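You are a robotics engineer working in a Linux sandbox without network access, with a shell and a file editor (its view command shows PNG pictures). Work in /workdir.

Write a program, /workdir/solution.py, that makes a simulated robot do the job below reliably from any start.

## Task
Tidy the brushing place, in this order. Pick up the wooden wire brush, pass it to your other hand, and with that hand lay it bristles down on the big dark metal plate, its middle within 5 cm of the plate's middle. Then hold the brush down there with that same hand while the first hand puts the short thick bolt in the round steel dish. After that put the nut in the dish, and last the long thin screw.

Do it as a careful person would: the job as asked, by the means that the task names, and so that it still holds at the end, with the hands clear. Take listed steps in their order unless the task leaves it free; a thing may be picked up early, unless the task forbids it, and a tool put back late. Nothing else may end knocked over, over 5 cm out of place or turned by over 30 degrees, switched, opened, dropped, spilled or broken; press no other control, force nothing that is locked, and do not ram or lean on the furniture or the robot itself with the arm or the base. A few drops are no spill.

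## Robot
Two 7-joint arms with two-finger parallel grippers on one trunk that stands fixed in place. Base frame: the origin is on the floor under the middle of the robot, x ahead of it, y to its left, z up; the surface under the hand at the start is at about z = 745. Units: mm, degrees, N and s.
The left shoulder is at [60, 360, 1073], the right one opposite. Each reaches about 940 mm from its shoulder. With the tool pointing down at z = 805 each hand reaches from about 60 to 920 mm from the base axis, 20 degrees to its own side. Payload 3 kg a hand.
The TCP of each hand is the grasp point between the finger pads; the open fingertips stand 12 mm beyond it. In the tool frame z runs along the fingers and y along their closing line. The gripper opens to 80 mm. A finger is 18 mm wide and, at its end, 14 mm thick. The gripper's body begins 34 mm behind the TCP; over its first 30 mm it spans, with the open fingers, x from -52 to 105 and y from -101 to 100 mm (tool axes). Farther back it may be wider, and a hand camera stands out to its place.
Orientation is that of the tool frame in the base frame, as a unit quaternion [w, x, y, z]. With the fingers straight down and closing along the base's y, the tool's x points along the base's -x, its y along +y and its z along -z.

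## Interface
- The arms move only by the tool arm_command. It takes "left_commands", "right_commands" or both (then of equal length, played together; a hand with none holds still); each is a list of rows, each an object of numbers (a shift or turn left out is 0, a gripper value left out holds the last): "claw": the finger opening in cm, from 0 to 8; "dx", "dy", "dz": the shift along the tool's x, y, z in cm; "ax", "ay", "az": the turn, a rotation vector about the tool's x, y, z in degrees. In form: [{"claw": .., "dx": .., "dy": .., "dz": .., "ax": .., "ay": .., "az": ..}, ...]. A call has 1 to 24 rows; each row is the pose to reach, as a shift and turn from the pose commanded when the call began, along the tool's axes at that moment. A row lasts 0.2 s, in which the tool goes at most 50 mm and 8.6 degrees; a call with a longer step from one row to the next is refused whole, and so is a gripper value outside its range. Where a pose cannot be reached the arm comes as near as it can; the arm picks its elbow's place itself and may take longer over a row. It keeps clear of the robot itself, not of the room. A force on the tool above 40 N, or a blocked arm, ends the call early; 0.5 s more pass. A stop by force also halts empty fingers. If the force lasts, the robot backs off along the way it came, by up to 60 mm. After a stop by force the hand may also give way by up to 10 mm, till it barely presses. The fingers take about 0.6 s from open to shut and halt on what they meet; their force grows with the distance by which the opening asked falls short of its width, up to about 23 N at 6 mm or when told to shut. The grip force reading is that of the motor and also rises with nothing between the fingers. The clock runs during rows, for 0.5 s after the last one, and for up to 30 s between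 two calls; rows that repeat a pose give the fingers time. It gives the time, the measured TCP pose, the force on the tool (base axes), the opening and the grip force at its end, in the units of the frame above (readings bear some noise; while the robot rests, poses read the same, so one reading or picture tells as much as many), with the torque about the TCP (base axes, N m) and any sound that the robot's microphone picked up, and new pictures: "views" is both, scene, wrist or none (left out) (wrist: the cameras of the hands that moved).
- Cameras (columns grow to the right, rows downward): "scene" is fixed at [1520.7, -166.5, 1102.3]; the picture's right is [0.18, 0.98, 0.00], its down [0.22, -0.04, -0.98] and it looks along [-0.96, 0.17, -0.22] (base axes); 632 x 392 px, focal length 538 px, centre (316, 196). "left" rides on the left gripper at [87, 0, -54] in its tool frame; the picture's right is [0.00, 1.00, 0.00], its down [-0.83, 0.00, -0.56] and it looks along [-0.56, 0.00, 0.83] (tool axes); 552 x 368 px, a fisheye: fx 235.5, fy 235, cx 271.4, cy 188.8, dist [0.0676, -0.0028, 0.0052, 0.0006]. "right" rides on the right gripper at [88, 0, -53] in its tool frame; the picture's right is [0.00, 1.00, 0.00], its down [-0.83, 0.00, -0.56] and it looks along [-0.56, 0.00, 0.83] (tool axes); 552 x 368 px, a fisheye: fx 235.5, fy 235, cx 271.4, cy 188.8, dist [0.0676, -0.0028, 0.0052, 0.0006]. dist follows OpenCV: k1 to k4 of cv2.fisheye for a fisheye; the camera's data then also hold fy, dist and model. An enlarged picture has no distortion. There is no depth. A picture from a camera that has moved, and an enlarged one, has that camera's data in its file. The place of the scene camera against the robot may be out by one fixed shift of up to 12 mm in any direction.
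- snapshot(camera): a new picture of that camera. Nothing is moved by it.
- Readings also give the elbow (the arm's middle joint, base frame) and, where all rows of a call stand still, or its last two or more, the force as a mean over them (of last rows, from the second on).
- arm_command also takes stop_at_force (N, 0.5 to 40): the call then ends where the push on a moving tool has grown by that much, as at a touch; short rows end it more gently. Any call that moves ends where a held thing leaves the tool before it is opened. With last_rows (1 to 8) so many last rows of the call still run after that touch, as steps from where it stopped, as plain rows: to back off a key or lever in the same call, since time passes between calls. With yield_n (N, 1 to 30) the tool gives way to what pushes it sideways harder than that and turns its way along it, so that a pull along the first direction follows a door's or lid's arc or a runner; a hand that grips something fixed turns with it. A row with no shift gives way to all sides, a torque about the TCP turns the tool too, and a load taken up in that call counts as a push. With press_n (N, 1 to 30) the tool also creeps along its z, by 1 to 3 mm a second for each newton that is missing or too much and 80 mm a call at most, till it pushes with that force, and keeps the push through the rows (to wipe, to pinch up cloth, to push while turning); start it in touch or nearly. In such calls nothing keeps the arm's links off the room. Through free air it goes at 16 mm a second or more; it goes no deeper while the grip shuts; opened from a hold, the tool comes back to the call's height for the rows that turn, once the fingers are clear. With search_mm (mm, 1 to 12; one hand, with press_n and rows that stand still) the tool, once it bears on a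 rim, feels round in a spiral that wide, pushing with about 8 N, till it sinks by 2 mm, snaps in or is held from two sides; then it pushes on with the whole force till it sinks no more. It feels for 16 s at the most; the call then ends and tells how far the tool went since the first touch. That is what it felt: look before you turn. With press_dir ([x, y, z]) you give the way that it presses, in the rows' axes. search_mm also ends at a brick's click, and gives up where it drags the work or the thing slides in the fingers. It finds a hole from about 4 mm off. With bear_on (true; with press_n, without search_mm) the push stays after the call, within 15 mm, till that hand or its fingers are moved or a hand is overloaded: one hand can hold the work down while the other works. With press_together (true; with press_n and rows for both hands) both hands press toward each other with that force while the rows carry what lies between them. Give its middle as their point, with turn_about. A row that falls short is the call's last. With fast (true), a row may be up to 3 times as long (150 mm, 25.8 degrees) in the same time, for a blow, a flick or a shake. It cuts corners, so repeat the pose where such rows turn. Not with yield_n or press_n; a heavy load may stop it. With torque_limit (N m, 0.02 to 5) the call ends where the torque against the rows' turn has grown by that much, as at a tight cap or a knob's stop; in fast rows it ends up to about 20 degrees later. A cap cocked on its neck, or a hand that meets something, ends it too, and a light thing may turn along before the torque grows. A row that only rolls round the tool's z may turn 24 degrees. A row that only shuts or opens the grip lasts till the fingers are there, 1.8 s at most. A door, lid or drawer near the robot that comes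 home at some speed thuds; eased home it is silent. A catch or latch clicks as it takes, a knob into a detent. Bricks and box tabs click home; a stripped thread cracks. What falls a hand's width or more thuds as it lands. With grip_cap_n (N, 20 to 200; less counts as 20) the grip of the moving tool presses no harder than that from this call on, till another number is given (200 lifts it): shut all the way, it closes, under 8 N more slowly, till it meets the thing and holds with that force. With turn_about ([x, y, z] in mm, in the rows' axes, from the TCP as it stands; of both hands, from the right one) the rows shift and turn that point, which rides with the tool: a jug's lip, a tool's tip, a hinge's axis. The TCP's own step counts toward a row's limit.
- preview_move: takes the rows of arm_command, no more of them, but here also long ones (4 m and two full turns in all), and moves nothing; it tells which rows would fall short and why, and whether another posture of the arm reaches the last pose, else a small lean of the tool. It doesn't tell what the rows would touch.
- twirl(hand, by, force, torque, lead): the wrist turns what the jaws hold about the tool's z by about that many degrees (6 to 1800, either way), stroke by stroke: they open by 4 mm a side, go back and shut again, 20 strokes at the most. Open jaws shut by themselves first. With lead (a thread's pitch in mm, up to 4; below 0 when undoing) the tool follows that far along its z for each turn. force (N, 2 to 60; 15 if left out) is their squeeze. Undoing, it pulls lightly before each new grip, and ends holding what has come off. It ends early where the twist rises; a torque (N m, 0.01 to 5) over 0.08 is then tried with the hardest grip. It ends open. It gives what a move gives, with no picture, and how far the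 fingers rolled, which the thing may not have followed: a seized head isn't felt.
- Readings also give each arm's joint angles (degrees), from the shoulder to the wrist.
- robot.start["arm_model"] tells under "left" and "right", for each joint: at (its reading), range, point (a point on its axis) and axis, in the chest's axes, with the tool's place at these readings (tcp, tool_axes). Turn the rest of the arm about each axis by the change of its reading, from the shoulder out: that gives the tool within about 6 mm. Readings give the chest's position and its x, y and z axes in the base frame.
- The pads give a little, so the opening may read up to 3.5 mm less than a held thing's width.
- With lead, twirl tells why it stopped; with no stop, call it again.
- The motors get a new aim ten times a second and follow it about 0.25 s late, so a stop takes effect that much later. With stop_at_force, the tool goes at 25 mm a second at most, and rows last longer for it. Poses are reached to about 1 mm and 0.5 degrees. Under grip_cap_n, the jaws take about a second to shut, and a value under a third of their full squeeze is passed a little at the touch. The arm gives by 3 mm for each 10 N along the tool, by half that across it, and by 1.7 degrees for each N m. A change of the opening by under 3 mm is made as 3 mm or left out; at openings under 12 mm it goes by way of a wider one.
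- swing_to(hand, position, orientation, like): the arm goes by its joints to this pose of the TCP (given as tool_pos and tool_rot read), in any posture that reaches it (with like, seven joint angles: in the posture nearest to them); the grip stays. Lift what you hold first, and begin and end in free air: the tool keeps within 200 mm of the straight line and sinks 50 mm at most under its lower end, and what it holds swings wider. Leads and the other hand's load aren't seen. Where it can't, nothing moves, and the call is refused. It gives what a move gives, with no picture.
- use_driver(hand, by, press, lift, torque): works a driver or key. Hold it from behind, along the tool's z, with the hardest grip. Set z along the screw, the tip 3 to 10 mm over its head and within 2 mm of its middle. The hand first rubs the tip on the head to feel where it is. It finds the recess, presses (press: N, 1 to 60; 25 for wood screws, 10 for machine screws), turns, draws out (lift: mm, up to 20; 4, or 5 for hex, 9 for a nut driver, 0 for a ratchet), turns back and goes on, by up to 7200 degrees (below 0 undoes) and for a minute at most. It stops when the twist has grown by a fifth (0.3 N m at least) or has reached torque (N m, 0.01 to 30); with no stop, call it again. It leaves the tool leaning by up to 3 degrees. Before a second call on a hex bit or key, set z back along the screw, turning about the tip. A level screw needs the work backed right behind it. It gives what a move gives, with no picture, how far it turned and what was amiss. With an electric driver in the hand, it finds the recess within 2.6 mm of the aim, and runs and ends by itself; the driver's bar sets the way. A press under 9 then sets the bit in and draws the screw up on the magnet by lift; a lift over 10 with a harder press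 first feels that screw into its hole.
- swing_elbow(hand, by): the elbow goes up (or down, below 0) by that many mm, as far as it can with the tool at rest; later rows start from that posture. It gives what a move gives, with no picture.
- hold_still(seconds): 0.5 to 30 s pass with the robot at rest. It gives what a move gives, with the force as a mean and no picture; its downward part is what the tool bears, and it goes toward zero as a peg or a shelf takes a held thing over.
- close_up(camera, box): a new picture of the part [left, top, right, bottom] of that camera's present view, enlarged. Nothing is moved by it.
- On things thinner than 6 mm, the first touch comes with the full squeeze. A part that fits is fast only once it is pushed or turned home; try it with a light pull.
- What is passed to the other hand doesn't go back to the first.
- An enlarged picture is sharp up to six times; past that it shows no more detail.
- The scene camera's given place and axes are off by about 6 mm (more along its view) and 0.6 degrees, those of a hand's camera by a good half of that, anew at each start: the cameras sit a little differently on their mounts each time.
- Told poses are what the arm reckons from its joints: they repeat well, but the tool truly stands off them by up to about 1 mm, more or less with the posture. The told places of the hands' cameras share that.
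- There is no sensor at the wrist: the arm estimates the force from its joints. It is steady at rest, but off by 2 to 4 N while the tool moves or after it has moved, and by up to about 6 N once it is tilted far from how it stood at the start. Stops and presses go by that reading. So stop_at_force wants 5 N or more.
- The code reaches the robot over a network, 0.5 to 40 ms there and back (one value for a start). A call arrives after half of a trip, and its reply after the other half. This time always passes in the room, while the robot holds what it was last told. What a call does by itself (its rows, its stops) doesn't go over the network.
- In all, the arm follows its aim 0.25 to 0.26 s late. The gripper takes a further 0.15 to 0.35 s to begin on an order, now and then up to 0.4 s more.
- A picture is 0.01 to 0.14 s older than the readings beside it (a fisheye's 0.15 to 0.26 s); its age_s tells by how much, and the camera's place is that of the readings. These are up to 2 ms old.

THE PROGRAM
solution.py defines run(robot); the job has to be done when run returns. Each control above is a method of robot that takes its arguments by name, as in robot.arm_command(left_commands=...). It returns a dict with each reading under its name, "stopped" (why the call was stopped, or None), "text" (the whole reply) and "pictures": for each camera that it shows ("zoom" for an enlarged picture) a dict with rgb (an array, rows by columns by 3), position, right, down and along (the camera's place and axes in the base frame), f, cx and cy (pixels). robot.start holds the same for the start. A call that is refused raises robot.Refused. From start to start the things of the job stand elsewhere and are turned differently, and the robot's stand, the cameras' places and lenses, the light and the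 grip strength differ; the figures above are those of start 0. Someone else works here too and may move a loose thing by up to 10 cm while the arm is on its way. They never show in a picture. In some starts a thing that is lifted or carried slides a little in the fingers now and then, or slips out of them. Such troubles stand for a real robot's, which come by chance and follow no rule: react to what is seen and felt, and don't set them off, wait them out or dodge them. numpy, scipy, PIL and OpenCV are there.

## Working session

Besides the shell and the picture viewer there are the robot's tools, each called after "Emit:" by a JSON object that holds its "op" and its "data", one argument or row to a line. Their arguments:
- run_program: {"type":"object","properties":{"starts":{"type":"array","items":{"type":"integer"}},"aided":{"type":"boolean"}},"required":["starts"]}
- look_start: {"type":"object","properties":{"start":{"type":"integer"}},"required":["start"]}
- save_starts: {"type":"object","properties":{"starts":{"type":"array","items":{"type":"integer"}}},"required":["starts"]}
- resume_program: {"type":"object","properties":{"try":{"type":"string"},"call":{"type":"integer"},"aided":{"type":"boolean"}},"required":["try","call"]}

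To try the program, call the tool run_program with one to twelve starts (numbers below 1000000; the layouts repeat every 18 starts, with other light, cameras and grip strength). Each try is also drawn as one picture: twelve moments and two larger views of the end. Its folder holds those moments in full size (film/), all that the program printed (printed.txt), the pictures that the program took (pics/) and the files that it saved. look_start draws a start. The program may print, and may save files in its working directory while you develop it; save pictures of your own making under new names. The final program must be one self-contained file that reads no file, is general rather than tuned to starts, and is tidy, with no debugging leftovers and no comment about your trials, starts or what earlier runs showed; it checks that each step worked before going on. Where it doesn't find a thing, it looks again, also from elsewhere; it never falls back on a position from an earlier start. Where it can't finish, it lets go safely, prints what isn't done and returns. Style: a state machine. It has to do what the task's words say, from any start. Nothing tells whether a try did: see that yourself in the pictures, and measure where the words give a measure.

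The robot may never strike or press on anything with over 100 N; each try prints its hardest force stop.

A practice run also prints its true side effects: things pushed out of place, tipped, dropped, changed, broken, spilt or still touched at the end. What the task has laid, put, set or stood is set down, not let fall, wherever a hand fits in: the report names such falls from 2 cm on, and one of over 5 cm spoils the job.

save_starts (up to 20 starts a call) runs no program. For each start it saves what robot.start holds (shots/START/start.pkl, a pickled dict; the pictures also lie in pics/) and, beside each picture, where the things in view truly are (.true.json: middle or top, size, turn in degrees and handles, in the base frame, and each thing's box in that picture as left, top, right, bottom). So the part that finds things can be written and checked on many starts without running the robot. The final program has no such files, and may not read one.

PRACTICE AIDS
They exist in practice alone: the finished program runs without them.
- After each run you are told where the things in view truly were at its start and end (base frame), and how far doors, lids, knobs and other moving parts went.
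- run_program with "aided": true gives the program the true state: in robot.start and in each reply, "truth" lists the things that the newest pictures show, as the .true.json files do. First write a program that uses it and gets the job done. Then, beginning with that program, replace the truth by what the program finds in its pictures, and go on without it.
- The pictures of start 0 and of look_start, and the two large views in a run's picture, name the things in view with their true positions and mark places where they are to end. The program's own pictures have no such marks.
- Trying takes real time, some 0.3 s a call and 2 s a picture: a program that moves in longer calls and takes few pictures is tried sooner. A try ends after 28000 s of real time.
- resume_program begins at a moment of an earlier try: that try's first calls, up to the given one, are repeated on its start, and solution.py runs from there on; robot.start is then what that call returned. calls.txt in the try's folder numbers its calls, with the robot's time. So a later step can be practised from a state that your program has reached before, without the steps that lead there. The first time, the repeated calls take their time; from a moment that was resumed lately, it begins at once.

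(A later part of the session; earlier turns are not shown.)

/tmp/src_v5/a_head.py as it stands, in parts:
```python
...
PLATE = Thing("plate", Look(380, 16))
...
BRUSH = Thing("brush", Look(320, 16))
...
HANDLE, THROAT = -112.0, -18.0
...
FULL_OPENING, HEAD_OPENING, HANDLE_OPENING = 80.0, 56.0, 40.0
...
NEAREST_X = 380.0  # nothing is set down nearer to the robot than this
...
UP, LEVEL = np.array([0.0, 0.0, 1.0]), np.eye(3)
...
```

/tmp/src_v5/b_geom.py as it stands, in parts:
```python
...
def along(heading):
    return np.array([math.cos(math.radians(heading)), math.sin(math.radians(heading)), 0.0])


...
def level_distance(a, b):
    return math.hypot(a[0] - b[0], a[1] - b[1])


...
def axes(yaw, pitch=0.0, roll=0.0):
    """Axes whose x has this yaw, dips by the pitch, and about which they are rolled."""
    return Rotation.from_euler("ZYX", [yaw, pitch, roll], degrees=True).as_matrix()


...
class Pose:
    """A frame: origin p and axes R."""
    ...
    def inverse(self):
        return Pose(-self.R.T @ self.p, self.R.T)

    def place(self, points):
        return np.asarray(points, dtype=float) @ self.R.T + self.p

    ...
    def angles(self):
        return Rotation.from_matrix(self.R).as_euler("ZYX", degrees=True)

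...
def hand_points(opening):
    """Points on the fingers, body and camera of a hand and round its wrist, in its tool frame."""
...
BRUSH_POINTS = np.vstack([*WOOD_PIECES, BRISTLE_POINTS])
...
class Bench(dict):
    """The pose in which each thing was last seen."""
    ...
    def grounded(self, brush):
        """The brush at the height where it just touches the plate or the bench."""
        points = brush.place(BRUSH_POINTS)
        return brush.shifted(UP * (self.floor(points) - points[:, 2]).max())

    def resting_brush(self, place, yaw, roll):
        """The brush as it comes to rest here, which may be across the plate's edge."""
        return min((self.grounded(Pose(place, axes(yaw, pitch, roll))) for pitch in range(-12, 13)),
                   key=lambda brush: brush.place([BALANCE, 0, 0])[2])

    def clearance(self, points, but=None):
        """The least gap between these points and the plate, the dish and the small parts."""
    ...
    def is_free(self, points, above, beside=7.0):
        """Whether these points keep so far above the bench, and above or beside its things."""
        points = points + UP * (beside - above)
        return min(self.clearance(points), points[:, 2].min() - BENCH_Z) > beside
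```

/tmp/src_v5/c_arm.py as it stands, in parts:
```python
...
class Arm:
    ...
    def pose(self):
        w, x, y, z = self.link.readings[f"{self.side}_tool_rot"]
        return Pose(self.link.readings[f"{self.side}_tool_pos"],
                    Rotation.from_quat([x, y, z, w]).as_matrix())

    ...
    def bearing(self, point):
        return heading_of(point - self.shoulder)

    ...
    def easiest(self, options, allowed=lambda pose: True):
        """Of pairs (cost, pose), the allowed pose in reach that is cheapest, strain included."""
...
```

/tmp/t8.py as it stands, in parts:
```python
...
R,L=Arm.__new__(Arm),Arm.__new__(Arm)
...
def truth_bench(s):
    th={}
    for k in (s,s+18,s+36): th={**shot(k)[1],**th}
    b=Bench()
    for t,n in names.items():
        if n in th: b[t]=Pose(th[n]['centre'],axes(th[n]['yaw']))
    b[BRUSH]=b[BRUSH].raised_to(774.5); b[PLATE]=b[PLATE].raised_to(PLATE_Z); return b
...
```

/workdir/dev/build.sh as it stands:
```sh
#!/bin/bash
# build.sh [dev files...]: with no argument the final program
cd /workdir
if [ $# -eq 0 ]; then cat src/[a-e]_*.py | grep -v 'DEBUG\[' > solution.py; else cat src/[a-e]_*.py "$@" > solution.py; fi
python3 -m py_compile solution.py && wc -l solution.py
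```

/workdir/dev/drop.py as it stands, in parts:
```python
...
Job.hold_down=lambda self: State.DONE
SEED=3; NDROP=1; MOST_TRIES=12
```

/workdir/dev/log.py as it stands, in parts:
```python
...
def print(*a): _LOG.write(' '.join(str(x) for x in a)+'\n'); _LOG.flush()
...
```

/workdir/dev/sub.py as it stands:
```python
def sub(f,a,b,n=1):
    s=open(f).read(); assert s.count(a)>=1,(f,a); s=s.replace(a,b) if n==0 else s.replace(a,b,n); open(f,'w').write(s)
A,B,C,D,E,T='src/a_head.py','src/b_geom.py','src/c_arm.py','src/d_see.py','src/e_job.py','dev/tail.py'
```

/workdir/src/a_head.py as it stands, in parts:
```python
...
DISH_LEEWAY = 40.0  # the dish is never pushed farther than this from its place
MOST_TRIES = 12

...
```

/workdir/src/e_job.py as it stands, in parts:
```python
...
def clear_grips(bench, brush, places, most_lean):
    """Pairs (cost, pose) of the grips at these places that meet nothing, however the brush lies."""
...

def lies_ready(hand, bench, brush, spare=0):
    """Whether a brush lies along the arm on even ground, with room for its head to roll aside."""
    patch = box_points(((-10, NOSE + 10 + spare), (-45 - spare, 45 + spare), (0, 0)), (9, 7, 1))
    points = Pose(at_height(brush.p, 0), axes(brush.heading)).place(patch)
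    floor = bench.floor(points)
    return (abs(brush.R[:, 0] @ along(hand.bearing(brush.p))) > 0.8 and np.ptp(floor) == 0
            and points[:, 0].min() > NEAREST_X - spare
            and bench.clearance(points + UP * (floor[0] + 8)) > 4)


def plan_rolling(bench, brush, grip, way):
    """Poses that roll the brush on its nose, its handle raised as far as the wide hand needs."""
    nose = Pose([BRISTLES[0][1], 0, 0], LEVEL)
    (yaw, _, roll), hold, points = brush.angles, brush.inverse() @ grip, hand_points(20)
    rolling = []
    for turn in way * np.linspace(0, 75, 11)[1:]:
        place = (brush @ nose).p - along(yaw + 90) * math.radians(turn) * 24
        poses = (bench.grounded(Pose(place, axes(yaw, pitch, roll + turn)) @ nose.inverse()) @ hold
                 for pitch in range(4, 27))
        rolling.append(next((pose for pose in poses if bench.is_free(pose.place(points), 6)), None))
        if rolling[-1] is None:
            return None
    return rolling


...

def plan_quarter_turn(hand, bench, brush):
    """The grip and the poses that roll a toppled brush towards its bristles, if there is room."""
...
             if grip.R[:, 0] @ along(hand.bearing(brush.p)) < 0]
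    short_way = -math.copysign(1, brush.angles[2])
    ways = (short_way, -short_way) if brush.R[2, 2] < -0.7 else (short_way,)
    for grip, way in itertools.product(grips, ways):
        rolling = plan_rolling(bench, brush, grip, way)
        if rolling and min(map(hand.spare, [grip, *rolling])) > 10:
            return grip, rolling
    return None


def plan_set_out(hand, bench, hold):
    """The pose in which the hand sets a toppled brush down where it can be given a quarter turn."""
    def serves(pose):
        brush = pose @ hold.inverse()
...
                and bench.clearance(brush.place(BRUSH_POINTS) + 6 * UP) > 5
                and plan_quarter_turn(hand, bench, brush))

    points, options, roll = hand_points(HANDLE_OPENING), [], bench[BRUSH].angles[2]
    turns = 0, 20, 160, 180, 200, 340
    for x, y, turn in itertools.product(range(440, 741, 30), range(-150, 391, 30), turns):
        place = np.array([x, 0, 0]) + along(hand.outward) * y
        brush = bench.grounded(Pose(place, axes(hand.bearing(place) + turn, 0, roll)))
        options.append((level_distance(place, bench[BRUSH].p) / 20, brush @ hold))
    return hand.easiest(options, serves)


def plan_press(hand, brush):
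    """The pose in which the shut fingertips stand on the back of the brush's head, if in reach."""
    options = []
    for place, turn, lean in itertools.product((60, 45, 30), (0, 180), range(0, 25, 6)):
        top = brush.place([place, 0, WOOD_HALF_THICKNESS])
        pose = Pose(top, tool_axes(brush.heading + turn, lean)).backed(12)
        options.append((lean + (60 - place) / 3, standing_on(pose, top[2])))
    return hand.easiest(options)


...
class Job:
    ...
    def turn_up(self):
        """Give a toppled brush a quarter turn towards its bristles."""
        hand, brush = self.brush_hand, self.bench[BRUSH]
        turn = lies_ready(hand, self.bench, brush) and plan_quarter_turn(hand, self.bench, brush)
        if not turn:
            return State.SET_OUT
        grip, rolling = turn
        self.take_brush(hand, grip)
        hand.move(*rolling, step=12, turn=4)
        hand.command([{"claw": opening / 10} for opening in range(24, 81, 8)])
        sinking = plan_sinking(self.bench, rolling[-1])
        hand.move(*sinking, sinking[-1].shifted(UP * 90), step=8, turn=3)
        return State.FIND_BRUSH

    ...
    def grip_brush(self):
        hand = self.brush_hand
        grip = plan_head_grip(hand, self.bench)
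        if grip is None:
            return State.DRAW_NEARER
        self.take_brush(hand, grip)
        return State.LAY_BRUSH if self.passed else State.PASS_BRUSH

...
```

```bash
cd /workdir; cat > /tmp/so.py <<'EOF'
exec(open('/tmp/t8.py').read().split("if __name__")[0])
rng=np.random.default_rng(1); c=collections.Counter(); T=[]
for s in range(int(sys.argv[1]),18,2):
    b0=truth_bench(s)
    for k in range(8):
        hand=(R,L)[k%2]; b=Bench(b0); f=rng.uniform(0,1)
        a=b0[BRUSH].p if hand is R else b0[PLATE].p
        p=a*f+np.array([600,0,770])*(1-f)+np.r_[rng.normal(0,45,2),0]; roll=rng.choice([83,-83,180])
        b[BRUSH]=br=b.resting_brush(p,rng.uniform(0,360),roll)
        if b.clearance(br.place(BRUSH_POINTS)+6*UP)<2: continue
        if lies_ready(hand,b,br) and plan_quarter_turn(hand,b,br): c['ready']+=1; continue
        g=hand.easiest(clear_grips(b,br,[THROAT],25))
        if g is None: c['nogrip']+=1; continue
        t0=time.time(); h=br.inverse()@g; con=plan_set_out(hand,b,h); T.append(time.time()-t0)
        if con is None: c['noplace']+=1; print('noplace',s,hand.side,roll); continue
        t=con@h.inverse(); ok=0
        for j in range(4):
            e=b.resting_brush(t.p+np.r_[rng.normal(0,4,2),0],t.heading+rng.normal(0,1.5),roll)
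            ok+=bool(lies_ready(hand,b,e) and plan_quarter_turn(hand,b,e))
        c[f'ok{ok}']+=1
print(sorted(c.items()),'time',np.percentile(T,[50,90,100]))
EOF
python3 /tmp/so.py 0 & python3 /tmp/so.py 1; wait
cat > /tmp/ed.py <<'EOF'
exec(open('/workdir/dev/sub.py').read())
sub(E,'def plan_rolling(bench, brush, grip, way):','def plan_rolling(bench, brush, grip, way, gap):')
sub(E,'''        rolling.append(next((pose for pose in poses if bench.is_free(pose.place(points), 6)), None))
''','''        free = (pose for pose in poses if bench.is_free(pose.place(points), gap, gap + 1))
        rolling.append(next(free, None))
''')
sub(E,'def plan_quarter_turn(hand, bench, brush):','def plan_quarter_turn(hand, bench, brush, spare=0):')
sub(E,'''    grips = [grip for _, grip in clear_grips(bench, brush, [HANDLE], 0)
''','''    if not lies_ready(hand, bench, brush, spare):
        return None
    grips = [grip for _, grip in clear_grips(bench, brush, [HANDLE], 0)
''')
sub(E,'''        rolling = plan_rolling(bench, brush, grip, way)
        if rolling and min(map(hand.spare, [grip, *rolling])) > 10:
''','''        rolling = plan_rolling(bench, brush, grip, way, gap=6 + spare / 3)
        if rolling and min(map(hand.spare, [grip, *rolling])) > 10 + spare:
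''')
sub(E,'def lies_ready(hand, bench, brush, spare=0):','def lies_ready(hand, bench, brush, spare):')
sub(E,'''    return (abs(brush.R[:, 0] @ along(hand.bearing(brush.p))) > 0.8 and np.ptp(floor) == 0
            and points[:, 0].min() > NEAREST_X - spare
''','''    return (abs(brush.R[:, 0] @ along(hand.bearing(brush.p))) > 0.8 and np.ptp(floor) == 0
            and points[:, 0].min() > NEAREST_X
''')
sub(E,'''        return (lies_ready(hand, bench, brush, spare=15) and bench.is_free(pose.place(points), 0.5)
                and bench.clearance(brush.place(BRUSH_POINTS) + 6 * UP) > 5
                and plan_quarter_turn(hand, bench, brush))
''','''        return (lies_ready(hand, bench, brush, spare=15) and bench.is_free(pose.place(points), 0.5)
                and bench.clearance(brush.place(BRUSH_POINTS) + 6 * UP) > 5
                and plan_quarter_turn(hand, bench, bench.resting_brush(brush.p, brush.heading, roll), 15))
''')
sub(E,'''        hand, brush = self.brush_hand, self.bench[BRUSH]
        turn = lies_ready(hand, self.bench, brush) and plan_quarter_turn(hand, self.bench, brush)
        if not turn:
''','''        hand = self.brush_hand
        turn = plan_quarter_turn(hand, self.bench, self.bench[BRUSH])
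        if turn is None:
''')
EOF
python3 /tmp/ed.py; sed -i 's/lies_ready(hand,b,br) and //; s/lies_ready(hand,b,e) and //' /tmp/so.py; echo after; python3 /tmp/so.py 0 & python3 /tmp/so.py 1; wait
```

```text
noplace 12 right 180
[('nogrip', 5), ('noplace', 1), ('ok0', 1), ('ok1', 1), ('ok2', 3), ('ok3', 7), ('ok4', 45), ('ready', 6)] time [0.3 0.5 1.3]
[('nogrip', 5), ('ok0', 1), ('ok2', 4), ('ok3', 6), ('ok4', 47), ('ready', 4)] time [0.3 0.5 1.1]
after
noplace 12 right 180
[('nogrip', 5), ('noplace', 1), ('ok0', 1), ('ok3', 5), ('ok4', 51), ('ready', 6)] time [0.3 0.5 3.1]
[('nogrip', 5), ('ok3', 1), ('ok4', 57), ('ready', 4)] time [0.3 0.7 1.5]
```

```bash
cd /workdir; cat > /tmp/ed.py <<'EOF'
exec(open('/workdir/dev/sub.py').read())
s=open(E).read()
a=s.index('def plan_set_out'); b=s.index('def plan_press')
s=s[:a]+'''def plan_set_out(hand, bench, hold):
    """The pose in which the hand sets a toppled brush down at a new place, with room to turn it."""
    def serves(pose):
        brush = pose @ hold.inverse()
        if not (lies_ready(hand, bench, brush, spare=15) and bench.is_free(pose.place(points), 0.5)
                and bench.clearance(brush.place(BRUSH_POINTS) + 6 * UP) > 5):
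            return False
        resting = bench.resting_brush(brush.p, brush.heading, roll)
        return plan_quarter_turn(hand, bench, resting, spare=15) is not None

    points, options, roll = hand_points(HANDLE_OPENING), [], bench[BRUSH].angles[2]
    turns = 0, 20, 160, 180, 200, 340
    for x, y, turn in itertools.product(range(440, 741, 30), range(-150, 391, 30), turns):
        place = np.array([x, 0, 0]) + along(hand.outward) * y
        distance = level_distance(place, bench[BRUSH].p)
        if distance > 25:
            brush = bench.grounded(Pose(place, axes(hand.bearing(place) + turn, 0, roll)))
            options.append((distance / 20, brush @ hold))
    return hand.easiest(options, serves)


'''+s[b:]
open(E,'w').write(s)
sub(A,'MOST_TRIES = 12','MOST_TRIES = 15')
EOF
python3 /tmp/ed.py; awk 'length>100{print FILENAME":"FNR": "length" "$0}' src/*.py | cut -c1-150; sed -i 's/^SEED=3; NDROP=1; MOST_TRIES=12/SEED=4; NDROP=1/' dev/drop.py; dev/build.sh dev/tail.py dev/drop.py
```

```text
1433 solution.py
```

Emit:
{"op": "run_program", "data": {
  "starts": [34,30,16,12,13,25,29,21],
  "aided": true
}}

```text
start 34: the program ran to its end; ended at 184 s after 114 calls; force stops 0; side effects: none; picture: runs/028_start34/film.png
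truly, at the start (base frame, mm): wire brush middle [565.0, -101.0, 765.0], turned -159.0 degrees; cast plate middle [633.0, 192.0, 753.0], turned -6.0 degrees; short bolt middle [672.0, -220.0, 750.0], turned -90.0 degrees; steel parts dish middle [835.0, -450.0, 766.0], turned -54.0 degrees; steel nut middle [453.0, -277.0, 748.0], turned -139.0 degrees; 75 mm screw middle [588.0, -280.0, 749.0], turned -90.0 degrees
truly, at the end (base frame, mm): wire brush middle [629.0, 196.0, 781.0], turned -90.0 degrees; cast plate middle [633.0, 192.0, 753.0], turned -6.0 degrees; short bolt middle [672.0, -220.0, 750.0], turned -90.0 degrees; steel parts dish middle [835.0, -450.0, 766.0], turned -54.0 degrees; steel nut middle [453.0, -277.0, 748.0], turned -139.0 degrees; 75 mm screw middle [588.0, -280.0, 749.0], turned -90.0 degrees
While passing the brush: dropped on purpose
While laying the brush on the plate: dropped on purpose
The brush stands on the plate; the bolt, the nut and the screw lie in the dish.

start 30: the program ran to its end; ended at 208 s after 128 calls; force stops 0; side effects: none; picture: runs/028_start30/film.png
truly, at the start (base frame, mm): wire brush middle [600.0, -70.0, 765.0], turned 0.0 degrees; cast plate middle [633.0, 146.0, 753.0], turned 3.0 degrees; short bolt middle [572.0, -170.0, 750.0], turned -90.0 degrees; steel parts dish middle [777.0, -299.0, 766.0], turned 165.0 degrees; steel nut middle [589.0, -310.0, 748.0], turned 4.0 degrees; 75 mm screw middle [488.0, -230.0, 749.0], turned -90.0 degrees
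truly, at the end (base frame, mm): wire brush middle [633.0, 150.0, 781.0], turned -90.0 degrees; cast plate middle [633.0, 146.0, 753.0], turned 3.0 degrees; short bolt middle [572.0, -170.0, 750.0], turned -90.0 degrees; steel parts dish middle [777.0, -299.0, 766.0], turned 165.0 degrees; steel nut middle [589.0, -310.0, 748.0], turned 4.0 degrees; 75 mm screw middle [488.0, -230.0, 749.0], turned -90.0 degrees
While gripping the brush: the brush is no longer where it was seen
While passing the brush: dropped on purpose
While laying the brush on the plate: dropped on purpose
The brush stands on the plate; the bolt, the nut and the screw lie in the dish.

start 16: the program ran to its end; ended at 285 s after 174 calls; force stops 0; side effects: none; picture: runs/028_start16/film.png
truly, at the start (base frame, mm): wire brush middle [565.0, -101.0, 765.0], turned -159.0 degrees; cast plate middle [633.0, 192.0, 753.0], turned -6.0 degrees; short bolt middle [672.0, -220.0, 750.0], turned -90.0 degrees; steel parts dish middle [835.0, -450.0, 766.0], turned -54.0 degrees; steel nut middle [453.0, -277.0, 748.0], turned -139.0 degrees; 75 mm screw middle [588.0, -280.0, 749.0], turned -90.0 degrees
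truly, at the end (base frame, mm): wire brush middle [633.0, 200.0, 781.0], turned -90.0 degrees; cast plate middle [633.0, 192.0, 753.0], turned -6.0 degrees; short bolt middle [672.0, -220.0, 750.0], turned -90.0 degrees; steel parts dish middle [835.0, -450.0, 766.0], turned -54.0 degrees; steel nut middle [453.0, -277.0, 748.0], turned -139.0 degrees; 75 mm screw middle [588.0, -280.0, 749.0], turned -90.0 degrees
While passing the brush: dropped on purpose
While laying the brush on the plate: dropped on purpose
The brush stands on the plate; the bolt, the nut and the screw lie in the dish.

start 12: the program ran to its end; ended at 242 s after 147 calls; force stops 0; side effects: none; picture: runs/028_start12/film.png
truly, at the start (base frame, mm): wire brush middle [600.0, -70.0, 765.0], turned 0.0 degrees; cast plate middle [633.0, 146.0, 753.0], turned 3.0 degrees; short bolt middle [572.0, -170.0, 750.0], turned -90.0 degrees; steel parts dish middle [777.0, -299.0, 766.0], turned 165.0 degrees; steel nut middle [589.0, -310.0, 748.0], turned 4.0 degrees; 75 mm screw middle [488.0, -230.0, 749.0], turned -90.0 degrees
truly, at the end (base frame, mm): wire brush middle [631.0, 145.0, 781.0], turned 90.0 degrees; cast plate middle [633.0, 146.0, 753.0], turned 3.0 degrees; short bolt middle [572.0, -170.0, 750.0], turned -90.0 degrees; steel parts dish middle [777.0, -299.0, 766.0], turned 165.0 degrees; steel nut middle [589.0, -310.0, 748.0], turned 4.0 degrees; 75 mm screw middle [488.0, -230.0, 749.0], turned -90.0 degrees
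While passing the brush: dropped on purpose
While laying the brush on the plate: dropped on purpose
The brush stands on the plate; the bolt, the nut and the screw lie in the dish.

start 13: the program ran to its end; ended at 185 s after 115 calls; force stops 0; side effects: none; picture: runs/028_start13/film.png
truly, at the start (base frame, mm): wire brush middle [859.0, -50.0, 765.0], turned 174.0 degrees; cast plate middle [560.0, 368.0, 753.0], turned 105.0 degrees; short bolt middle [622.0, -120.0, 750.0], turned -90.0 degrees; steel parts dish middle [806.0, -327.0, 766.0], turned 158.0 degrees; steel nut middle [449.0, -385.0, 748.0], turned 102.0 degrees; 75 mm screw middle [538.0, -180.0, 749.0], turned -90.0 degrees
truly, at the end (base frame, mm): wire brush middle [559.0, 367.0, 781.0], turned -90.0 degrees; cast plate middle [560.0, 368.0, 753.0], turned 105.0 degrees; short bolt middle [622.0, -120.0, 750.0], turned -90.0 degrees; steel parts dish middle [806.0, -327.0, 766.0], turned 158.0 degrees; steel nut middle [449.0, -385.0, 748.0], turned 102.0 degrees; 75 mm screw middle [538.0, -180.0, 749.0], turned -90.0 degrees; grease brush middle [850.0, 480.0, 753.0], turned -90.0 degrees
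While passing the brush: dropped on purpose
While laying the brush on the plate: dropped on purpose
The brush stands on the plate; the bolt, the nut and the screw lie in the dish.

start 25: the program ran to its end; ended at 386 s after 243 calls; force stops 0; side effects: none; picture: runs/028_start25/film.png
truly, at the start (base frame, mm): wire brush middle [569.0, -154.0, 765.0], turned -10.0 degrees; cast plate middle [518.0, 208.0, 753.0], turned 88.0 degrees; short bolt middle [622.0, -220.0, 750.0], turned -90.0 degrees; steel parts dish middle [862.0, -460.0, 766.0], turned -169.0 degrees; steel nut middle [619.0, -418.0, 748.0], turned 169.0 degrees; 75 mm screw middle [538.0, -280.0, 749.0], turned -90.0 degrees
truly, at the end (base frame, mm): wire brush middle [519.0, 211.0, 781.0], turned 90.0 degrees; cast plate middle [518.0, 208.0, 753.0], turned 87.0 degrees; short bolt middle [622.0, -220.0, 750.0], turned -90.0 degrees; steel parts dish middle [862.0, -460.0, 766.0], turned -169.0 degrees; steel nut middle [619.0, -418.0, 748.0], turned 169.0 degrees; 75 mm screw middle [538.0, -280.0, 749.0], turned -90.0 degrees
While passing the brush: dropped on purpose
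While making room for the toppled brush: stopped in row 6 (right hand): the held thing left the tool
While making room for the toppled brush: the brush is no longer where it was seen
While laying the brush on the plate: dropped on purpose
The brush stands on the plate; the bolt, the nut and the screw lie in the dish.

start 29: the program ran to its end; ended at 179 s after 115 calls; force stops 0; side effects: none; picture: runs/028_start29/film.png
truly, at the start (base frame, mm): wire brush middle [413.0, -135.0, 765.0], turned -141.0 degrees; cast plate middle [492.0, 292.0, 753.0], turned 90.0 degrees; short bolt middle [572.0, -220.0, 750.0], turned -90.0 degrees; steel parts dish middle [821.0, -500.0, 766.0], turned 20.0 degrees; steel nut middle [373.0, -269.0, 748.0], turned 63.0 degrees; 75 mm screw middle [488.0, -280.0, 749.0], turned -90.0 degrees
truly, at the end (base frame, mm): wire brush middle [490.0, 310.0, 781.0], turned -91.0 degrees; cast plate middle [492.0, 292.0, 753.0], turned 90.0 degrees; short bolt middle [572.0, -220.0, 750.0], turned -90.0 degrees; steel parts dish middle [821.0, -500.0, 766.0], turned 20.0 degrees; steel nut middle [373.0, -269.0, 748.0], turned 63.0 degrees; 75 mm screw middle [488.0, -280.0, 749.0], turned -90.0 degrees
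While passing the brush: dropped on purpose
While laying the brush on the plate: dropped on purpose
The brush stands on the plate; the bolt, the nut and the screw lie in the dish.

start 21: the program ran to its end; ended at 211 s after 133 calls; force stops 0; side effects: none; picture: runs/028_start21/film.png
truly, at the start (base frame, mm): wire brush middle [789.0, -88.0, 765.0], turned -171.0 degrees; cast plate middle [534.0, 224.0, 753.0], turned -101.0 degrees; short bolt middle [572.0, -170.0, 750.0], turned -90.0 degrees; steel parts dish middle [592.0, -410.0, 766.0], turned -15.0 degrees; steel nut middle [392.0, -86.0, 748.0], turned 83.0 degrees; 75 mm screw middle [488.0, -230.0, 749.0], turned -90.0 degrees
truly, at the end (base frame, mm): wire brush middle [534.0, 225.0, 781.0], turned -90.0 degrees; cast plate middle [534.0, 224.0, 753.0], turned -101.0 degrees; short bolt middle [586.0, -228.0, 750.0], turned -90.0 degrees; steel parts dish middle [592.0, -410.0, 766.0], turned -15.0 degrees; steel nut middle [392.0, -86.0, 748.0], turned 83.0 degrees; 75 mm screw middle [488.0, -230.0, 749.0], turned -90.0 degrees
While passing the brush: dropped on purpose
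While laying the brush on the plate: dropped on purpose
The brush stands on the plate; the bolt, the nut and the screw lie in the dish.
```

```bash
cd /workdir; dev/build.sh; cp solution.py dev/good_v3.py; grep -n -i -E "debug|truth|open\(|\.json|pickle|trial|earlier run|start [0-9]" solution.py; awk 'length>100' solution.py | wc -l; grep -n "#" solution.py | cut -c1-130; sed -n '/^# -* planning/,/^def plan_press/p' solution.py
```

```text
1310 solution.py
0
21:# ---------------------------------------------------------------- the things
26:DISH = Thing("dish", Look(210, 32))  # seen more steeply, its floor mirrors the hand
40:# The brush's frame lies in its wood, halfway along: x towards the head, z away from the
41:# bristles. Its outline is a list of (x, half width); the handle slopes up a little.
48:# Places along the brush. Held by the head it hangs level, so a pass uses the head's two ends.
52:# ----------------------------------------------------------------- the robot
57:# Heading of the tool's x against the arm's bearing with the last joint at mid range.
60:BODY_ROW = 330  # from this row on, a hand's camera shows the gripper's body
61:# Outline of a black finger pad, fully open, as the hand's camera sees it.
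69:# ------------------------------------------------------------------- the job
73:HOVER = 40.0  # a small part gets its last look from this far above the grip
75:NEAREST_X = 380.0  # nothing is set down nearer to the robot than this
77:CENTRED = 35.0  # the brush is laid anew if it is seen farther than this from the plate's middle
78:DISH_LEEWAY = 40.0  # the dish is never pushed farther than this from its place
92:# ------------------------------------------------------------------ geometry
263:# -------------------------------------------------------------------- motion
423:# -------------------------------------------------------------------- seeing
579:        # Bristles are rough, and wood that shows through them is duller than bare wood.
723:# ------------------------------------------------------------------ planning
893:# --------------------------------------------------------- the state machine
923:        self.hold = None  # the holding hand's pose in the frame of what it holds
947:    # ---- shared actions
1040:    # ---- the brush
1195:    # ---- the small parts
1259:            # A leaning hand's load meets the floor first, and may swing level in the fingers.
# ------------------------------------------------------------------ planning

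def head_grip(end, lean=None):
    """A hand on one end of the brush's head, leaning away from the other, in the brush's frame."""
    heading, usual_lean = (180, 14) if end < BALANCE else (0, 20)
    return Pose([end, 0, 0], tool_axes(heading, usual_lean if lean is None else lean))


def plan_head_grip(hand, bench):
    """The easiest grip on the brush's head, if the hand reaches one."""
    leans = {NECK: (14, 12, 16), TIP: (20, 17, 23, 26)}
    options = [(2 * rank, bench[BRUSH] @ head_grip(end, lean))
               for end in leans for rank, lean in enumerate(leans[end])]
    points = hand_points(HEAD_OPENING)
    return hand.easiest(options, lambda pose: bench.is_free(pose.place(points), 3))


def opening_for(brush, grip):
    return HEAD_OPENING if brush.inverse().place(grip.p)[0] > 0 else HANDLE_OPENING


def clear_grips(bench, brush, places, most_lean):
    """Pairs (cost, pose) of the grips at these places that meet nothing, however the brush lies."""
    def is_clear(grip):
        points = grip.place(hand_points(opening_for(brush, grip)))
        return bench.is_free(points, 1) and beyond_head(brush.inverse().place(points)).min() > 4

    grips = []
    for x, turn, lean in itertools.product(places, (0, 180), range(-most_lean, most_lean + 1, 5)):
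        wood = brush.place([x, 0, -min(x, 0) * HANDLE_SLOPE])
        middle = brush.place([x, 0, HEAD_MIDDLE_Z]) if x > 0 else wood
        grip = Pose(at_height(middle, wood[2]), tool_axes(brush.heading + turn, lean))
        lowest = standing_on(grip, bench.floor(grip.p) + 2)
        grips.append((abs(lean), grip.raised_to(max(grip.p[2], lowest.p[2]))))
    return [(cost, grip) for cost, grip in grips if is_clear(grip)]


def plan_pull(hand, bench):
    """A shift of the brush towards the middle of the hand's reach, and away from other things."""
    def cost(pull):
        gaps = [bench.clearance(points + pull * share) for share in (0, 0.3, 0.6, 1)]
        blocked = min(gaps) < min(gaps[0] - 1, 5)
        return 1000 * blocked + level_distance(brush.p + pull, middle) - 3 * min(gaps[-1], 50)

    brush = bench[BRUSH]
    points = brush.place(BRUSH_POINTS)
    middle = hand.shoulder + along(hand.bearing(PASS_PLACE)) * 550
    return min((along(heading) * 80 for heading in range(0, 360, 15)), key=cost)


def lies_ready(hand, bench, brush, spare):
    """Whether a brush lies along the arm on even ground, with room for its head to roll aside."""
    patch = box_points(((-10, NOSE + 10 + spare), (-45 - spare, 45 + spare), (0, 0)), (9, 7, 1))
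    points = Pose(at_height(brush.p, 0), axes(brush.heading)).place(patch)
    floor = bench.floor(points)
    return (abs(brush.R[:, 0] @ along(hand.bearing(brush.p))) > 0.8 and np.ptp(floor) == 0
            and points[:, 0].min() > NEAREST_X
            and bench.clearance(points + UP * (floor[0] + 8)) > 4)


def plan_rolling(bench, brush, grip, way, gap):
    """Poses that roll the brush on its nose, its handle raised as far as the wide hand needs."""
    nose = Pose([BRISTLES[0][1], 0, 0], LEVEL)
    (yaw, _, roll), hold, points = brush.angles, brush.inverse() @ grip, hand_points(20)
    rolling = []
    for turn in way * np.linspace(0, 75, 11)[1:]:
        place = (brush @ nose).p - along(yaw + 90) * math.radians(turn) * 24
        poses = (bench.grounded(Pose(place, axes(yaw, pitch, roll + turn)) @ nose.inverse()) @ hold
                 for pitch in range(4, 27))
        free = (pose for pose in poses if bench.is_free(pose.place(points), gap, gap + 1))
        rolling.append(next(free, None))
        if rolling[-1] is None:
            return None
    return rolling


def plan_sinking(bench, top):
    """Poses that let down the handle lying on the lower finger, and draw that from under it."""
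    pad = Pose([0, math.copysign(FULL_OPENING / 2, -top.R[2, 1]), 0], LEVEL)
    ahead = normalized(at_height(top.R[:, 2], 0))
    steps = [(turn, 0) for turn in range(6, 37, 6)] + [(36, back) for back in range(10, 51, 10)]
    points, sinking = hand_points(FULL_OPENING), []
    for turn, back in steps:
        R = Rotation.from_rotvec(turn * np.cross(UP, ahead), degrees=True).as_matrix() @ top.R
        poses = (Pose(at_height((top @ pad).p - back * ahead, BENCH_Z + z), R) @ pad.inverse()
                 for z in range(10, 300, 2))
        sinking.append(next(pose for pose in poses if bench.is_free(pose.place(points), 5)))
    return sinking


def plan_quarter_turn(hand, bench, brush, spare=0):
    """The grip and the poses that roll a toppled brush towards its bristles, if there is room."""
    if not lies_ready(hand, bench, brush, spare):
        return None
    grips = [grip for _, grip in clear_grips(bench, brush, [HANDLE], 0)
             if grip.R[:, 0] @ along(hand.bearing(brush.p)) < 0]
    short_way = -math.copysign(1, brush.angles[2])
    ways = (short_way, -short_way) if brush.R[2, 2] < -0.7 else (short_way,)
    for grip, way in itertools.product(grips, ways):
        rolling = plan_rolling(bench, brush, grip, way, gap=6 + spare / 3)
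        if rolling and min(map(hand.spare, [grip, *rolling])) > 10 + spare:
            return grip, rolling
    return None


def plan_set_out(hand, bench, hold):
    """The pose in which the hand sets a toppled brush down at a new place, with room to turn it."""
    def serves(pose):
        brush = pose @ hold.inverse()
        if not (lies_ready(hand, bench, brush, spare=15) and bench.is_free(pose.place(points), 0.5)
                and bench.clearance(brush.place(BRUSH_POINTS) + 6 * UP) > 5):
            return False
        resting = bench.resting_brush(brush.p, brush.heading, roll)
        return plan_quarter_turn(hand, bench, resting, spare=15) is not None

    points, options, roll = hand_points(HANDLE_OPENING), [], bench[BRUSH].angles[2]
    turns = 0, 20, 160, 180, 200, 340
    for x, y, turn in itertools.product(range(440, 741, 30), range(-150, 391, 30), turns):
        place = np.array([x, 0, 0]) + along(hand.outward) * y
        distance = level_distance(place, bench[BRUSH].p)
        if distance > 25:
            brush = bench.grounded(Pose(place, axes(hand.bearing(place) + turn, 0, roll)))
            options.append((distance / 20, brush @ hold))
    return hand.easiest(options, serves)


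def plan_press(hand, brush):
```

```bash
cd /workdir && wc -l solution.py && cmp solution.py dev/good_v3.py && echo same && grep -n "truth\|open(\|imwrite\|pickle" solution.py | head
```

```text
1310 solution.py
same
```

Emit:
{"op": "run_program", "data": {
  "starts": [100,101,102,103,104,105,106,107,108,109,110,111],
  "aided": false
}}

```text
start 100: the program ran to its end; ended at 212 s after 151 calls; force stops 0; side effects: none; picture: runs/029_start100/film.png
truly, at the start (base frame, mm): wire brush middle [838.0, -39.0, 765.0], turned -14.0 degrees; cast plate middle [620.0, 314.0, 753.0], turned -59.0 degrees; short bolt middle [672.0, -170.0, 750.0], turned -90.0 degrees; steel parts dish middle [790.0, -379.0, 766.0], turned -30.0 degrees; steel nut middle [442.0, -377.0, 748.0], turned 84.0 degrees; 75 mm screw middle [588.0, -230.0, 749.0], turned -90.0 degrees
truly, at the end (base frame, mm): wire brush middle [622.0, 311.0, 781.0], turned 90.0 degrees; cast plate middle [620.0, 314.0, 753.0], turned -59.0 degrees; short bolt middle [791.0, -352.0, 764.0], turned 84.0 degrees; steel parts dish middle [790.0, -379.0, 766.0], turned -30.0 degrees; steel nut middle [792.0, -408.0, 762.0], turned 56.0 degrees; 75 mm screw middle [792.0, -379.0, 763.0], turned -91.0 degrees
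While putting a part in the dish: stopped in row 5 (right hand): the held thing left the tool
The brush stands on the plate; the bolt, the nut and the screw lie in the dish.

start 101: the program ran to its end; ended at 182 s after 119 calls; force stops 0; side effects: none; picture: runs/029_start101/film.png
truly, at the start (base frame, mm): wire brush middle [413.0, -135.0, 765.0], turned -141.0 degrees; cast plate middle [492.0, 292.0, 753.0], turned 90.0 degrees; short bolt middle [572.0, -220.0, 750.0], turned -90.0 degrees; steel parts dish middle [821.0, -500.0, 766.0], turned 20.0 degrees; steel nut middle [373.0, -269.0, 748.0], turned 63.0 degrees; 75 mm screw middle [488.0, -280.0, 749.0], turned -90.0 degrees
truly, at the end (base frame, mm): wire brush middle [494.0, 296.0, 781.0], turned -91.0 degrees; cast plate middle [492.0, 292.0, 753.0], turned 90.0 degrees; short bolt middle [825.0, -475.0, 764.0], turned -98.0 degrees; steel parts dish middle [821.0, -500.0, 766.0], turned 20.0 degrees; steel nut middle [808.0, -528.0, 762.0], turned 2.0 degrees; 75 mm screw middle [815.0, -499.0, 763.0], turned -101.0 degrees; grease brush middle [800.0, 380.0, 753.0], turned -90.0 degrees
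The brush stands on the plate; the bolt, the nut and the screw lie in the dish.

start 102: the program ran to its end; ended at 172 s after 118 calls; force stops 0; side effects: none; picture: runs/029_start102/film.png
truly, at the start (base frame, mm): wire brush middle [600.0, -70.0, 765.0], turned 0.0 degrees; cast plate middle [633.0, 146.0, 753.0], turned 3.0 degrees; short bolt middle [572.0, -170.0, 750.0], turned -90.0 degrees; steel parts dish middle [777.0, -299.0, 766.0], turned 165.0 degrees; steel nut middle [589.0, -310.0, 748.0], turned 4.0 degrees; 75 mm screw middle [488.0, -230.0, 749.0], turned -90.0 degrees
truly, at the end (base frame, mm): wire brush middle [635.0, 147.0, 781.0], turned 90.0 degrees; cast plate middle [633.0, 146.0, 753.0], turned 2.0 degrees; short bolt middle [775.0, -273.0, 764.0], turned -83.0 degrees; steel parts dish middle [777.0, -299.0, 766.0], turned 165.0 degrees; steel nut middle [783.0, -328.0, 762.0], turned -22.0 degrees; 75 mm screw middle [778.0, -300.0, 763.0], turned -85.0 degrees; grease brush middle [800.0, 430.0, 753.0], turned -90.0 degrees
The brush stands on the plate; the bolt, the nut and the screw lie in the dish.

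start 103: the program ran to its end; ended at 187 s after 131 calls; force stops 0; side effects: none; picture: runs/029_start103/film.png
truly, at the start (base frame, mm): wire brush middle [859.0, -50.0, 765.0], turned 174.0 degrees; cast plate middle [560.0, 368.0, 753.0], turned 105.0 degrees; short bolt middle [622.0, -120.0, 750.0], turned -90.0 degrees; steel parts dish middle [806.0, -327.0, 766.0], turned 158.0 degrees; steel nut middle [449.0, -385.0, 748.0], turned 102.0 degrees; 75 mm screw middle [538.0, -180.0, 749.0], turned -90.0 degrees
truly, at the end (base frame, mm): wire brush middle [560.0, 367.0, 781.0], turned -90.0 degrees; cast plate middle [560.0, 368.0, 753.0], turned 105.0 degrees; short bolt middle [804.0, -299.0, 764.0], turned -85.0 degrees; steel parts dish middle [806.0, -327.0, 766.0], turned 158.0 degrees; steel nut middle [807.0, -355.0, 762.0], turned 60.0 degrees; 75 mm screw middle [806.0, -328.0, 763.0], turned -87.0 degrees
While gripping a part: the bolt is no longer where it was seen
The brush stands on the plate; the bolt, the nut and the screw lie in the dish.

start 104: the program ran to its end; ended at 213 s after 148 calls; force stops 0; side effects: none; picture: runs/029_start104/film.png
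truly, at the start (base frame, mm): wire brush middle [626.0, -87.0, 765.0], turned 166.0 degrees; cast plate middle [615.0, 298.0, 753.0], turned -120.0 degrees; short bolt middle [672.0, -170.0, 750.0], turned -90.0 degrees; steel parts dish middle [673.0, -406.0, 766.0], turned 103.0 degrees; steel nut middle [540.0, -431.0, 748.0], turned 94.0 degrees; 75 mm screw middle [588.0, -230.0, 749.0], turned -90.0 degrees
truly, at the end (base frame, mm): wire brush middle [615.0, 298.0, 781.0], turned -91.0 degrees; cast plate middle [615.0, 298.0, 753.0], turned -120.0 degrees; short bolt middle [673.0, -378.0, 764.0], turned -92.0 degrees; steel parts dish middle [673.0, -406.0, 766.0], turned 103.0 degrees; steel nut middle [670.0, -435.0, 762.0], turned 68.0 degrees; 75 mm screw middle [673.0, -405.0, 763.0], turned -94.0 degrees
While gripping the brush: the brush is no longer where it was seen
While passing the brush: stopped in row 4 (right hand): the held thing left the tool
The brush stands on the plate; the bolt, the nut and the screw lie in the dish.

start 105: the program ran to its end; ended at 180 s after 118 calls; force stops 0; side effects: none; picture: runs/029_start105/film.png
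truly, at the start (base frame, mm): wire brush middle [700.0, -20.0, 765.0], turned 0.0 degrees; cast plate middle [667.0, 263.0, 753.0], turned -75.0 degrees; short bolt middle [672.0, -120.0, 750.0], turned -90.0 degrees; steel parts dish middle [845.0, -366.0, 766.0], turned 27.0 degrees; steel nut middle [737.0, -82.0, 748.0], turned 34.0 degrees; 75 mm screw middle [588.0, -180.0, 749.0], turned -90.0 degrees
truly, at the end (base frame, mm): wire brush middle [670.0, 261.0, 781.0], turned 90.0 degrees; cast plate middle [667.0, 263.0, 753.0], turned -75.0 degrees; short bolt middle [831.0, -337.0, 764.0], turned -89.0 degrees; steel parts dish middle [845.0, -366.0, 766.0], turned 28.0 degrees; steel nut middle [831.0, -394.0, 762.0], turned -2.0 degrees; 75 mm screw middle [830.0, -365.0, 763.0], turned -90.0 degrees
The brush stands on the plate; the bolt, the nut and the screw lie in the dish.

start 106: the program ran to its end; ended at 176 s after 118 calls; force stops 0; side effects: none; picture: runs/029_start106/film.png
truly, at the start (base frame, mm): wire brush middle [565.0, -101.0, 765.0], turned -159.0 degrees; cast plate middle [633.0, 192.0, 753.0], turned -6.0 degrees; short bolt middle [672.0, -220.0, 750.0], turned -90.0 degrees; steel parts dish middle [835.0, -450.0, 766.0], turned -54.0 degrees; steel nut middle [453.0, -277.0, 748.0], turned -139.0 degrees; 75 mm screw middle [588.0, -280.0, 749.0], turned -90.0 degrees
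truly, at the end (base frame, mm): wire brush middle [636.0, 189.0, 781.0], turned -90.0 degrees; cast plate middle [633.0, 192.0, 753.0], turned -6.0 degrees; short bolt middle [829.0, -423.0, 764.0], turned -95.0 degrees; steel parts dish middle [835.0, -450.0, 766.0], turned -54.0 degrees; steel nut middle [826.0, -480.0, 762.0], turned 171.0 degrees; 75 mm screw middle [836.0, -452.0, 763.0], turned -97.0 degrees
The brush stands on the plate; the bolt, the nut and the screw lie in the dish.

start 107: the program ran to its end; ended at 195 s after 138 calls; force stops 0; side effects: none; picture: runs/029_start107/film.png
truly, at the start (base frame, mm): wire brush middle [550.0, -100.0, 765.0], turned -1.0 degrees; cast plate middle [504.0, 215.0, 753.0], turned -100.0 degrees; short bolt middle [622.0, -220.0, 750.0], turned -90.0 degrees; steel parts dish middle [800.0, -226.0, 766.0], turned -169.0 degrees; steel nut middle [709.0, -458.0, 748.0], turned 29.0 degrees; 75 mm screw middle [538.0, -280.0, 749.0], turned -90.0 degrees
truly, at the end (base frame, mm): wire brush middle [503.0, 213.0, 781.0], turned 90.0 degrees; cast plate middle [504.0, 215.0, 753.0], turned -100.0 degrees; short bolt middle [793.0, -200.0, 764.0], turned -78.0 degrees; steel parts dish middle [800.0, -226.0, 766.0], turned -169.0 degrees; steel nut middle [806.0, -254.0, 762.0], turned 21.0 degrees; 75 mm screw middle [799.0, -225.0, 763.0], turned -80.0 degrees
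While passing the brush: stopped in row 4 (right hand): the held thing left the tool
The brush stands on the plate; the bolt, the nut and the screw lie in the dish.

start 108: the program ran to its end; ended at 171 s after 117 calls; force stops 0; side effects: none; picture: runs/029_start108/film.png
truly, at the start (base frame, mm): wire brush middle [671.0, 36.0, 765.0], turned 22.0 degrees; cast plate middle [539.0, 383.0, 753.0], turned 103.0 degrees; short bolt middle [622.0, -70.0, 750.0], turned -90.0 degrees; steel parts dish middle [748.0, -241.0, 766.0], turned 138.0 degrees; steel nut middle [408.0, -300.0, 748.0], turned 65.0 degrees; 75 mm screw middle [538.0, -130.0, 749.0], turned -90.0 degrees
truly, at the end (base frame, mm): wire brush middle [540.0, 383.0, 781.0], turned 90.0 degrees; cast plate middle [539.0, 383.0, 753.0], turned 103.0 degrees; short bolt middle [743.0, -214.0, 764.0], turned -78.0 degrees; steel parts dish middle [748.0, -241.0, 766.0], turned 139.0 degrees; steel nut middle [752.0, -270.0, 762.0], turned 35.0 degrees; 75 mm screw middle [748.0, -240.0, 763.0], turned -80.0 degrees
The brush stands on the plate; the bolt, the nut and the screw lie in the dish.

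start 109: the program ran to its end; ended at 169 s after 121 calls; force stops 0; side effects: none; picture: runs/029_start109/film.png
truly, at the start (base frame, mm): wire brush middle [851.0, -149.0, 765.0], turned -124.0 degrees; cast plate middle [545.0, 257.0, 753.0], turned 73.0 degrees; short bolt middle [622.0, -220.0, 750.0], turned -90.0 degrees; steel parts dish middle [761.0, -492.0, 766.0], turned 24.0 degrees; steel nut middle [730.0, -333.0, 748.0], turned 145.0 degrees; 75 mm screw middle [538.0, -280.0, 749.0], turned -90.0 degrees
truly, at the end (base frame, mm): wire brush middle [539.0, 256.0, 781.0], turned -90.0 degrees; cast plate middle [545.0, 257.0, 753.0], turned 73.0 degrees; short bolt middle [765.0, -465.0, 764.0], turned -98.0 degrees; steel parts dish middle [761.0, -492.0, 766.0], turned 25.0 degrees; steel nut middle [755.0, -520.0, 762.0], turned 108.0 degrees; 75 mm screw middle [762.0, -492.0, 763.0], turned -101.0 degrees
The brush stands on the plate; the bolt, the nut and the screw lie in the dish.

start 110: the program ran to its end; ended at 180 s after 120 calls; force stops 0; side effects: none; picture: runs/029_start110/film.png
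truly, at the start (base frame, mm): wire brush middle [657.0, -95.0, 765.0], turned -168.0 degrees; cast plate middle [523.0, 215.0, 753.0], turned 76.0 degrees; short bolt middle [622.0, -170.0, 750.0], turned -90.0 degrees; steel parts dish middle [907.0, -194.0, 766.0], turned 112.0 degrees; steel nut middle [417.0, -296.0, 748.0], turned -95.0 degrees; 75 mm screw middle [538.0, -230.0, 749.0], turned -90.0 degrees
truly, at the end (base frame, mm): wire brush middle [522.0, 215.0, 781.0], turned -90.0 degrees; cast plate middle [523.0, 215.0, 753.0], turned 76.0 degrees; short bolt middle [881.0, -173.0, 764.0], turned -77.0 degrees; steel parts dish middle [906.0, -195.0, 766.0], turned 112.0 degrees; steel nut middle [891.0, -224.0, 762.0], turned -112.0 degrees; 75 mm screw middle [888.0, -197.0, 763.0], turned -79.0 degrees
The brush stands on the plate; the bolt, the nut and the screw lie in the dish.

start 111: the program ran to its end; ended at 170 s after 122 calls; force stops 0; side effects: none; picture: runs/029_start111/film.png
truly, at the start (base frame, mm): wire brush middle [789.0, -88.0, 765.0], turned -171.0 degrees; cast plate middle [534.0, 224.0, 753.0], turned -101.0 degrees; short bolt middle [572.0, -170.0, 750.0], turned -90.0 degrees; steel parts dish middle [592.0, -410.0, 766.0], turned -15.0 degrees; steel nut middle [392.0, -86.0, 748.0], turned 83.0 degrees; 75 mm screw middle [488.0, -230.0, 749.0], turned -90.0 degrees
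truly, at the end (base frame, mm): wire brush middle [537.0, 226.0, 781.0], turned -90.0 degrees; cast plate middle [534.0, 224.0, 753.0], turned -101.0 degrees; short bolt middle [593.0, -382.0, 764.0], turned -93.0 degrees; steel parts dish middle [592.0, -410.0, 766.0], turned -15.0 degrees; steel nut middle [591.0, -441.0, 762.0], turned 12.0 degrees; 75 mm screw middle [592.0, -411.0, 763.0], turned -96.0 degrees; grease brush middle [800.0, 430.0, 753.0], turned -90.0 degrees
The brush stands on the plate; the bolt, the nut and the screw lie in the dish.
```

```bash
cd /workdir && ls runs | grep '^029' && cat runs/029_start100/calls.txt | tail -75 | cut -c1-170
```

```text
029_start100
029_start101
029_start102
029_start103
029_start104
029_start105
029_start106
029_start107
029_start108
029_start109
029_start110
029_start111
77 122.7 s hold_still
78 122.7 s snapshot
79 123.8 s arm_command
80 124.8 s hold_still
81 124.8 s snapshot
82 126.0 s arm_command
83 127.0 s hold_still
84 127.0 s snapshot
85 128.9 s arm_command
86 129.9 s hold_still
87 129.9 s snapshot
88 131.1 s arm_command
89 134.0 s arm_command
90 134.7 s arm_command
91 136.2 s arm_command
92 137.1 s arm_command
93 138.6 s arm_command
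94 139.7 s hold_still
95 139.7 s snapshot
96 143.4 s arm_command
97 144.7 s arm_command
98 145.8 s arm_command
99 147.1 s arm_command
100 148.1 s hold_still
101 148.1 s snapshot
102 149.8 s arm_command
103 153.1 s arm_command
104 154.3 s swing_to
105 156.4 s arm_command
106 157.4 s hold_still
107 157.4 s snapshot
108 159.5 s arm_command
109 160.5 s hold_still
110 160.5 s snapshot
111 161.8 s arm_command
112 164.3 s arm_command
113 165.0 s arm_command
114 166.5 s arm_command
115 167.4 s arm_command
116 170.9 s arm_command
117 171.9 s hold_still
118 171.9 s snapshot
119 175.2 s arm_command
120 176.5 s arm_command
121 177.6 s arm_command
122 179.1 s arm_command
123 180.1 s hold_still
124 180.1 s snapshot
125 182.0 s arm_command
126 183.0 s hold_still
127 183.0 s snapshot
128 184.7 s arm_command
129 185.7 s hold_still
130 185.7 s snapshot
131 187.0 s arm_command
132 189.9 s arm_command
133 190.6 s arm_command
134 192.3 s arm_command
135 193.2 s arm_command
136 196.0 s arm_command
137 197.0 s hold_still
138 197.0 s snapshot
139 200.5 s arm_command
140 201.8 s arm_command
141 202.9 s arm_command
142 204.2 s arm_command
143 205.2 s hold_still
144 205.2 s snapshot
145 207.1 s arm_command
146 208.1 s hold_still
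147 208.1 s snapshot
148 209.0 s arm_command
149 210.1 s hold_still
150 210.1 s snapshot
151 212.2 s arm_command
```

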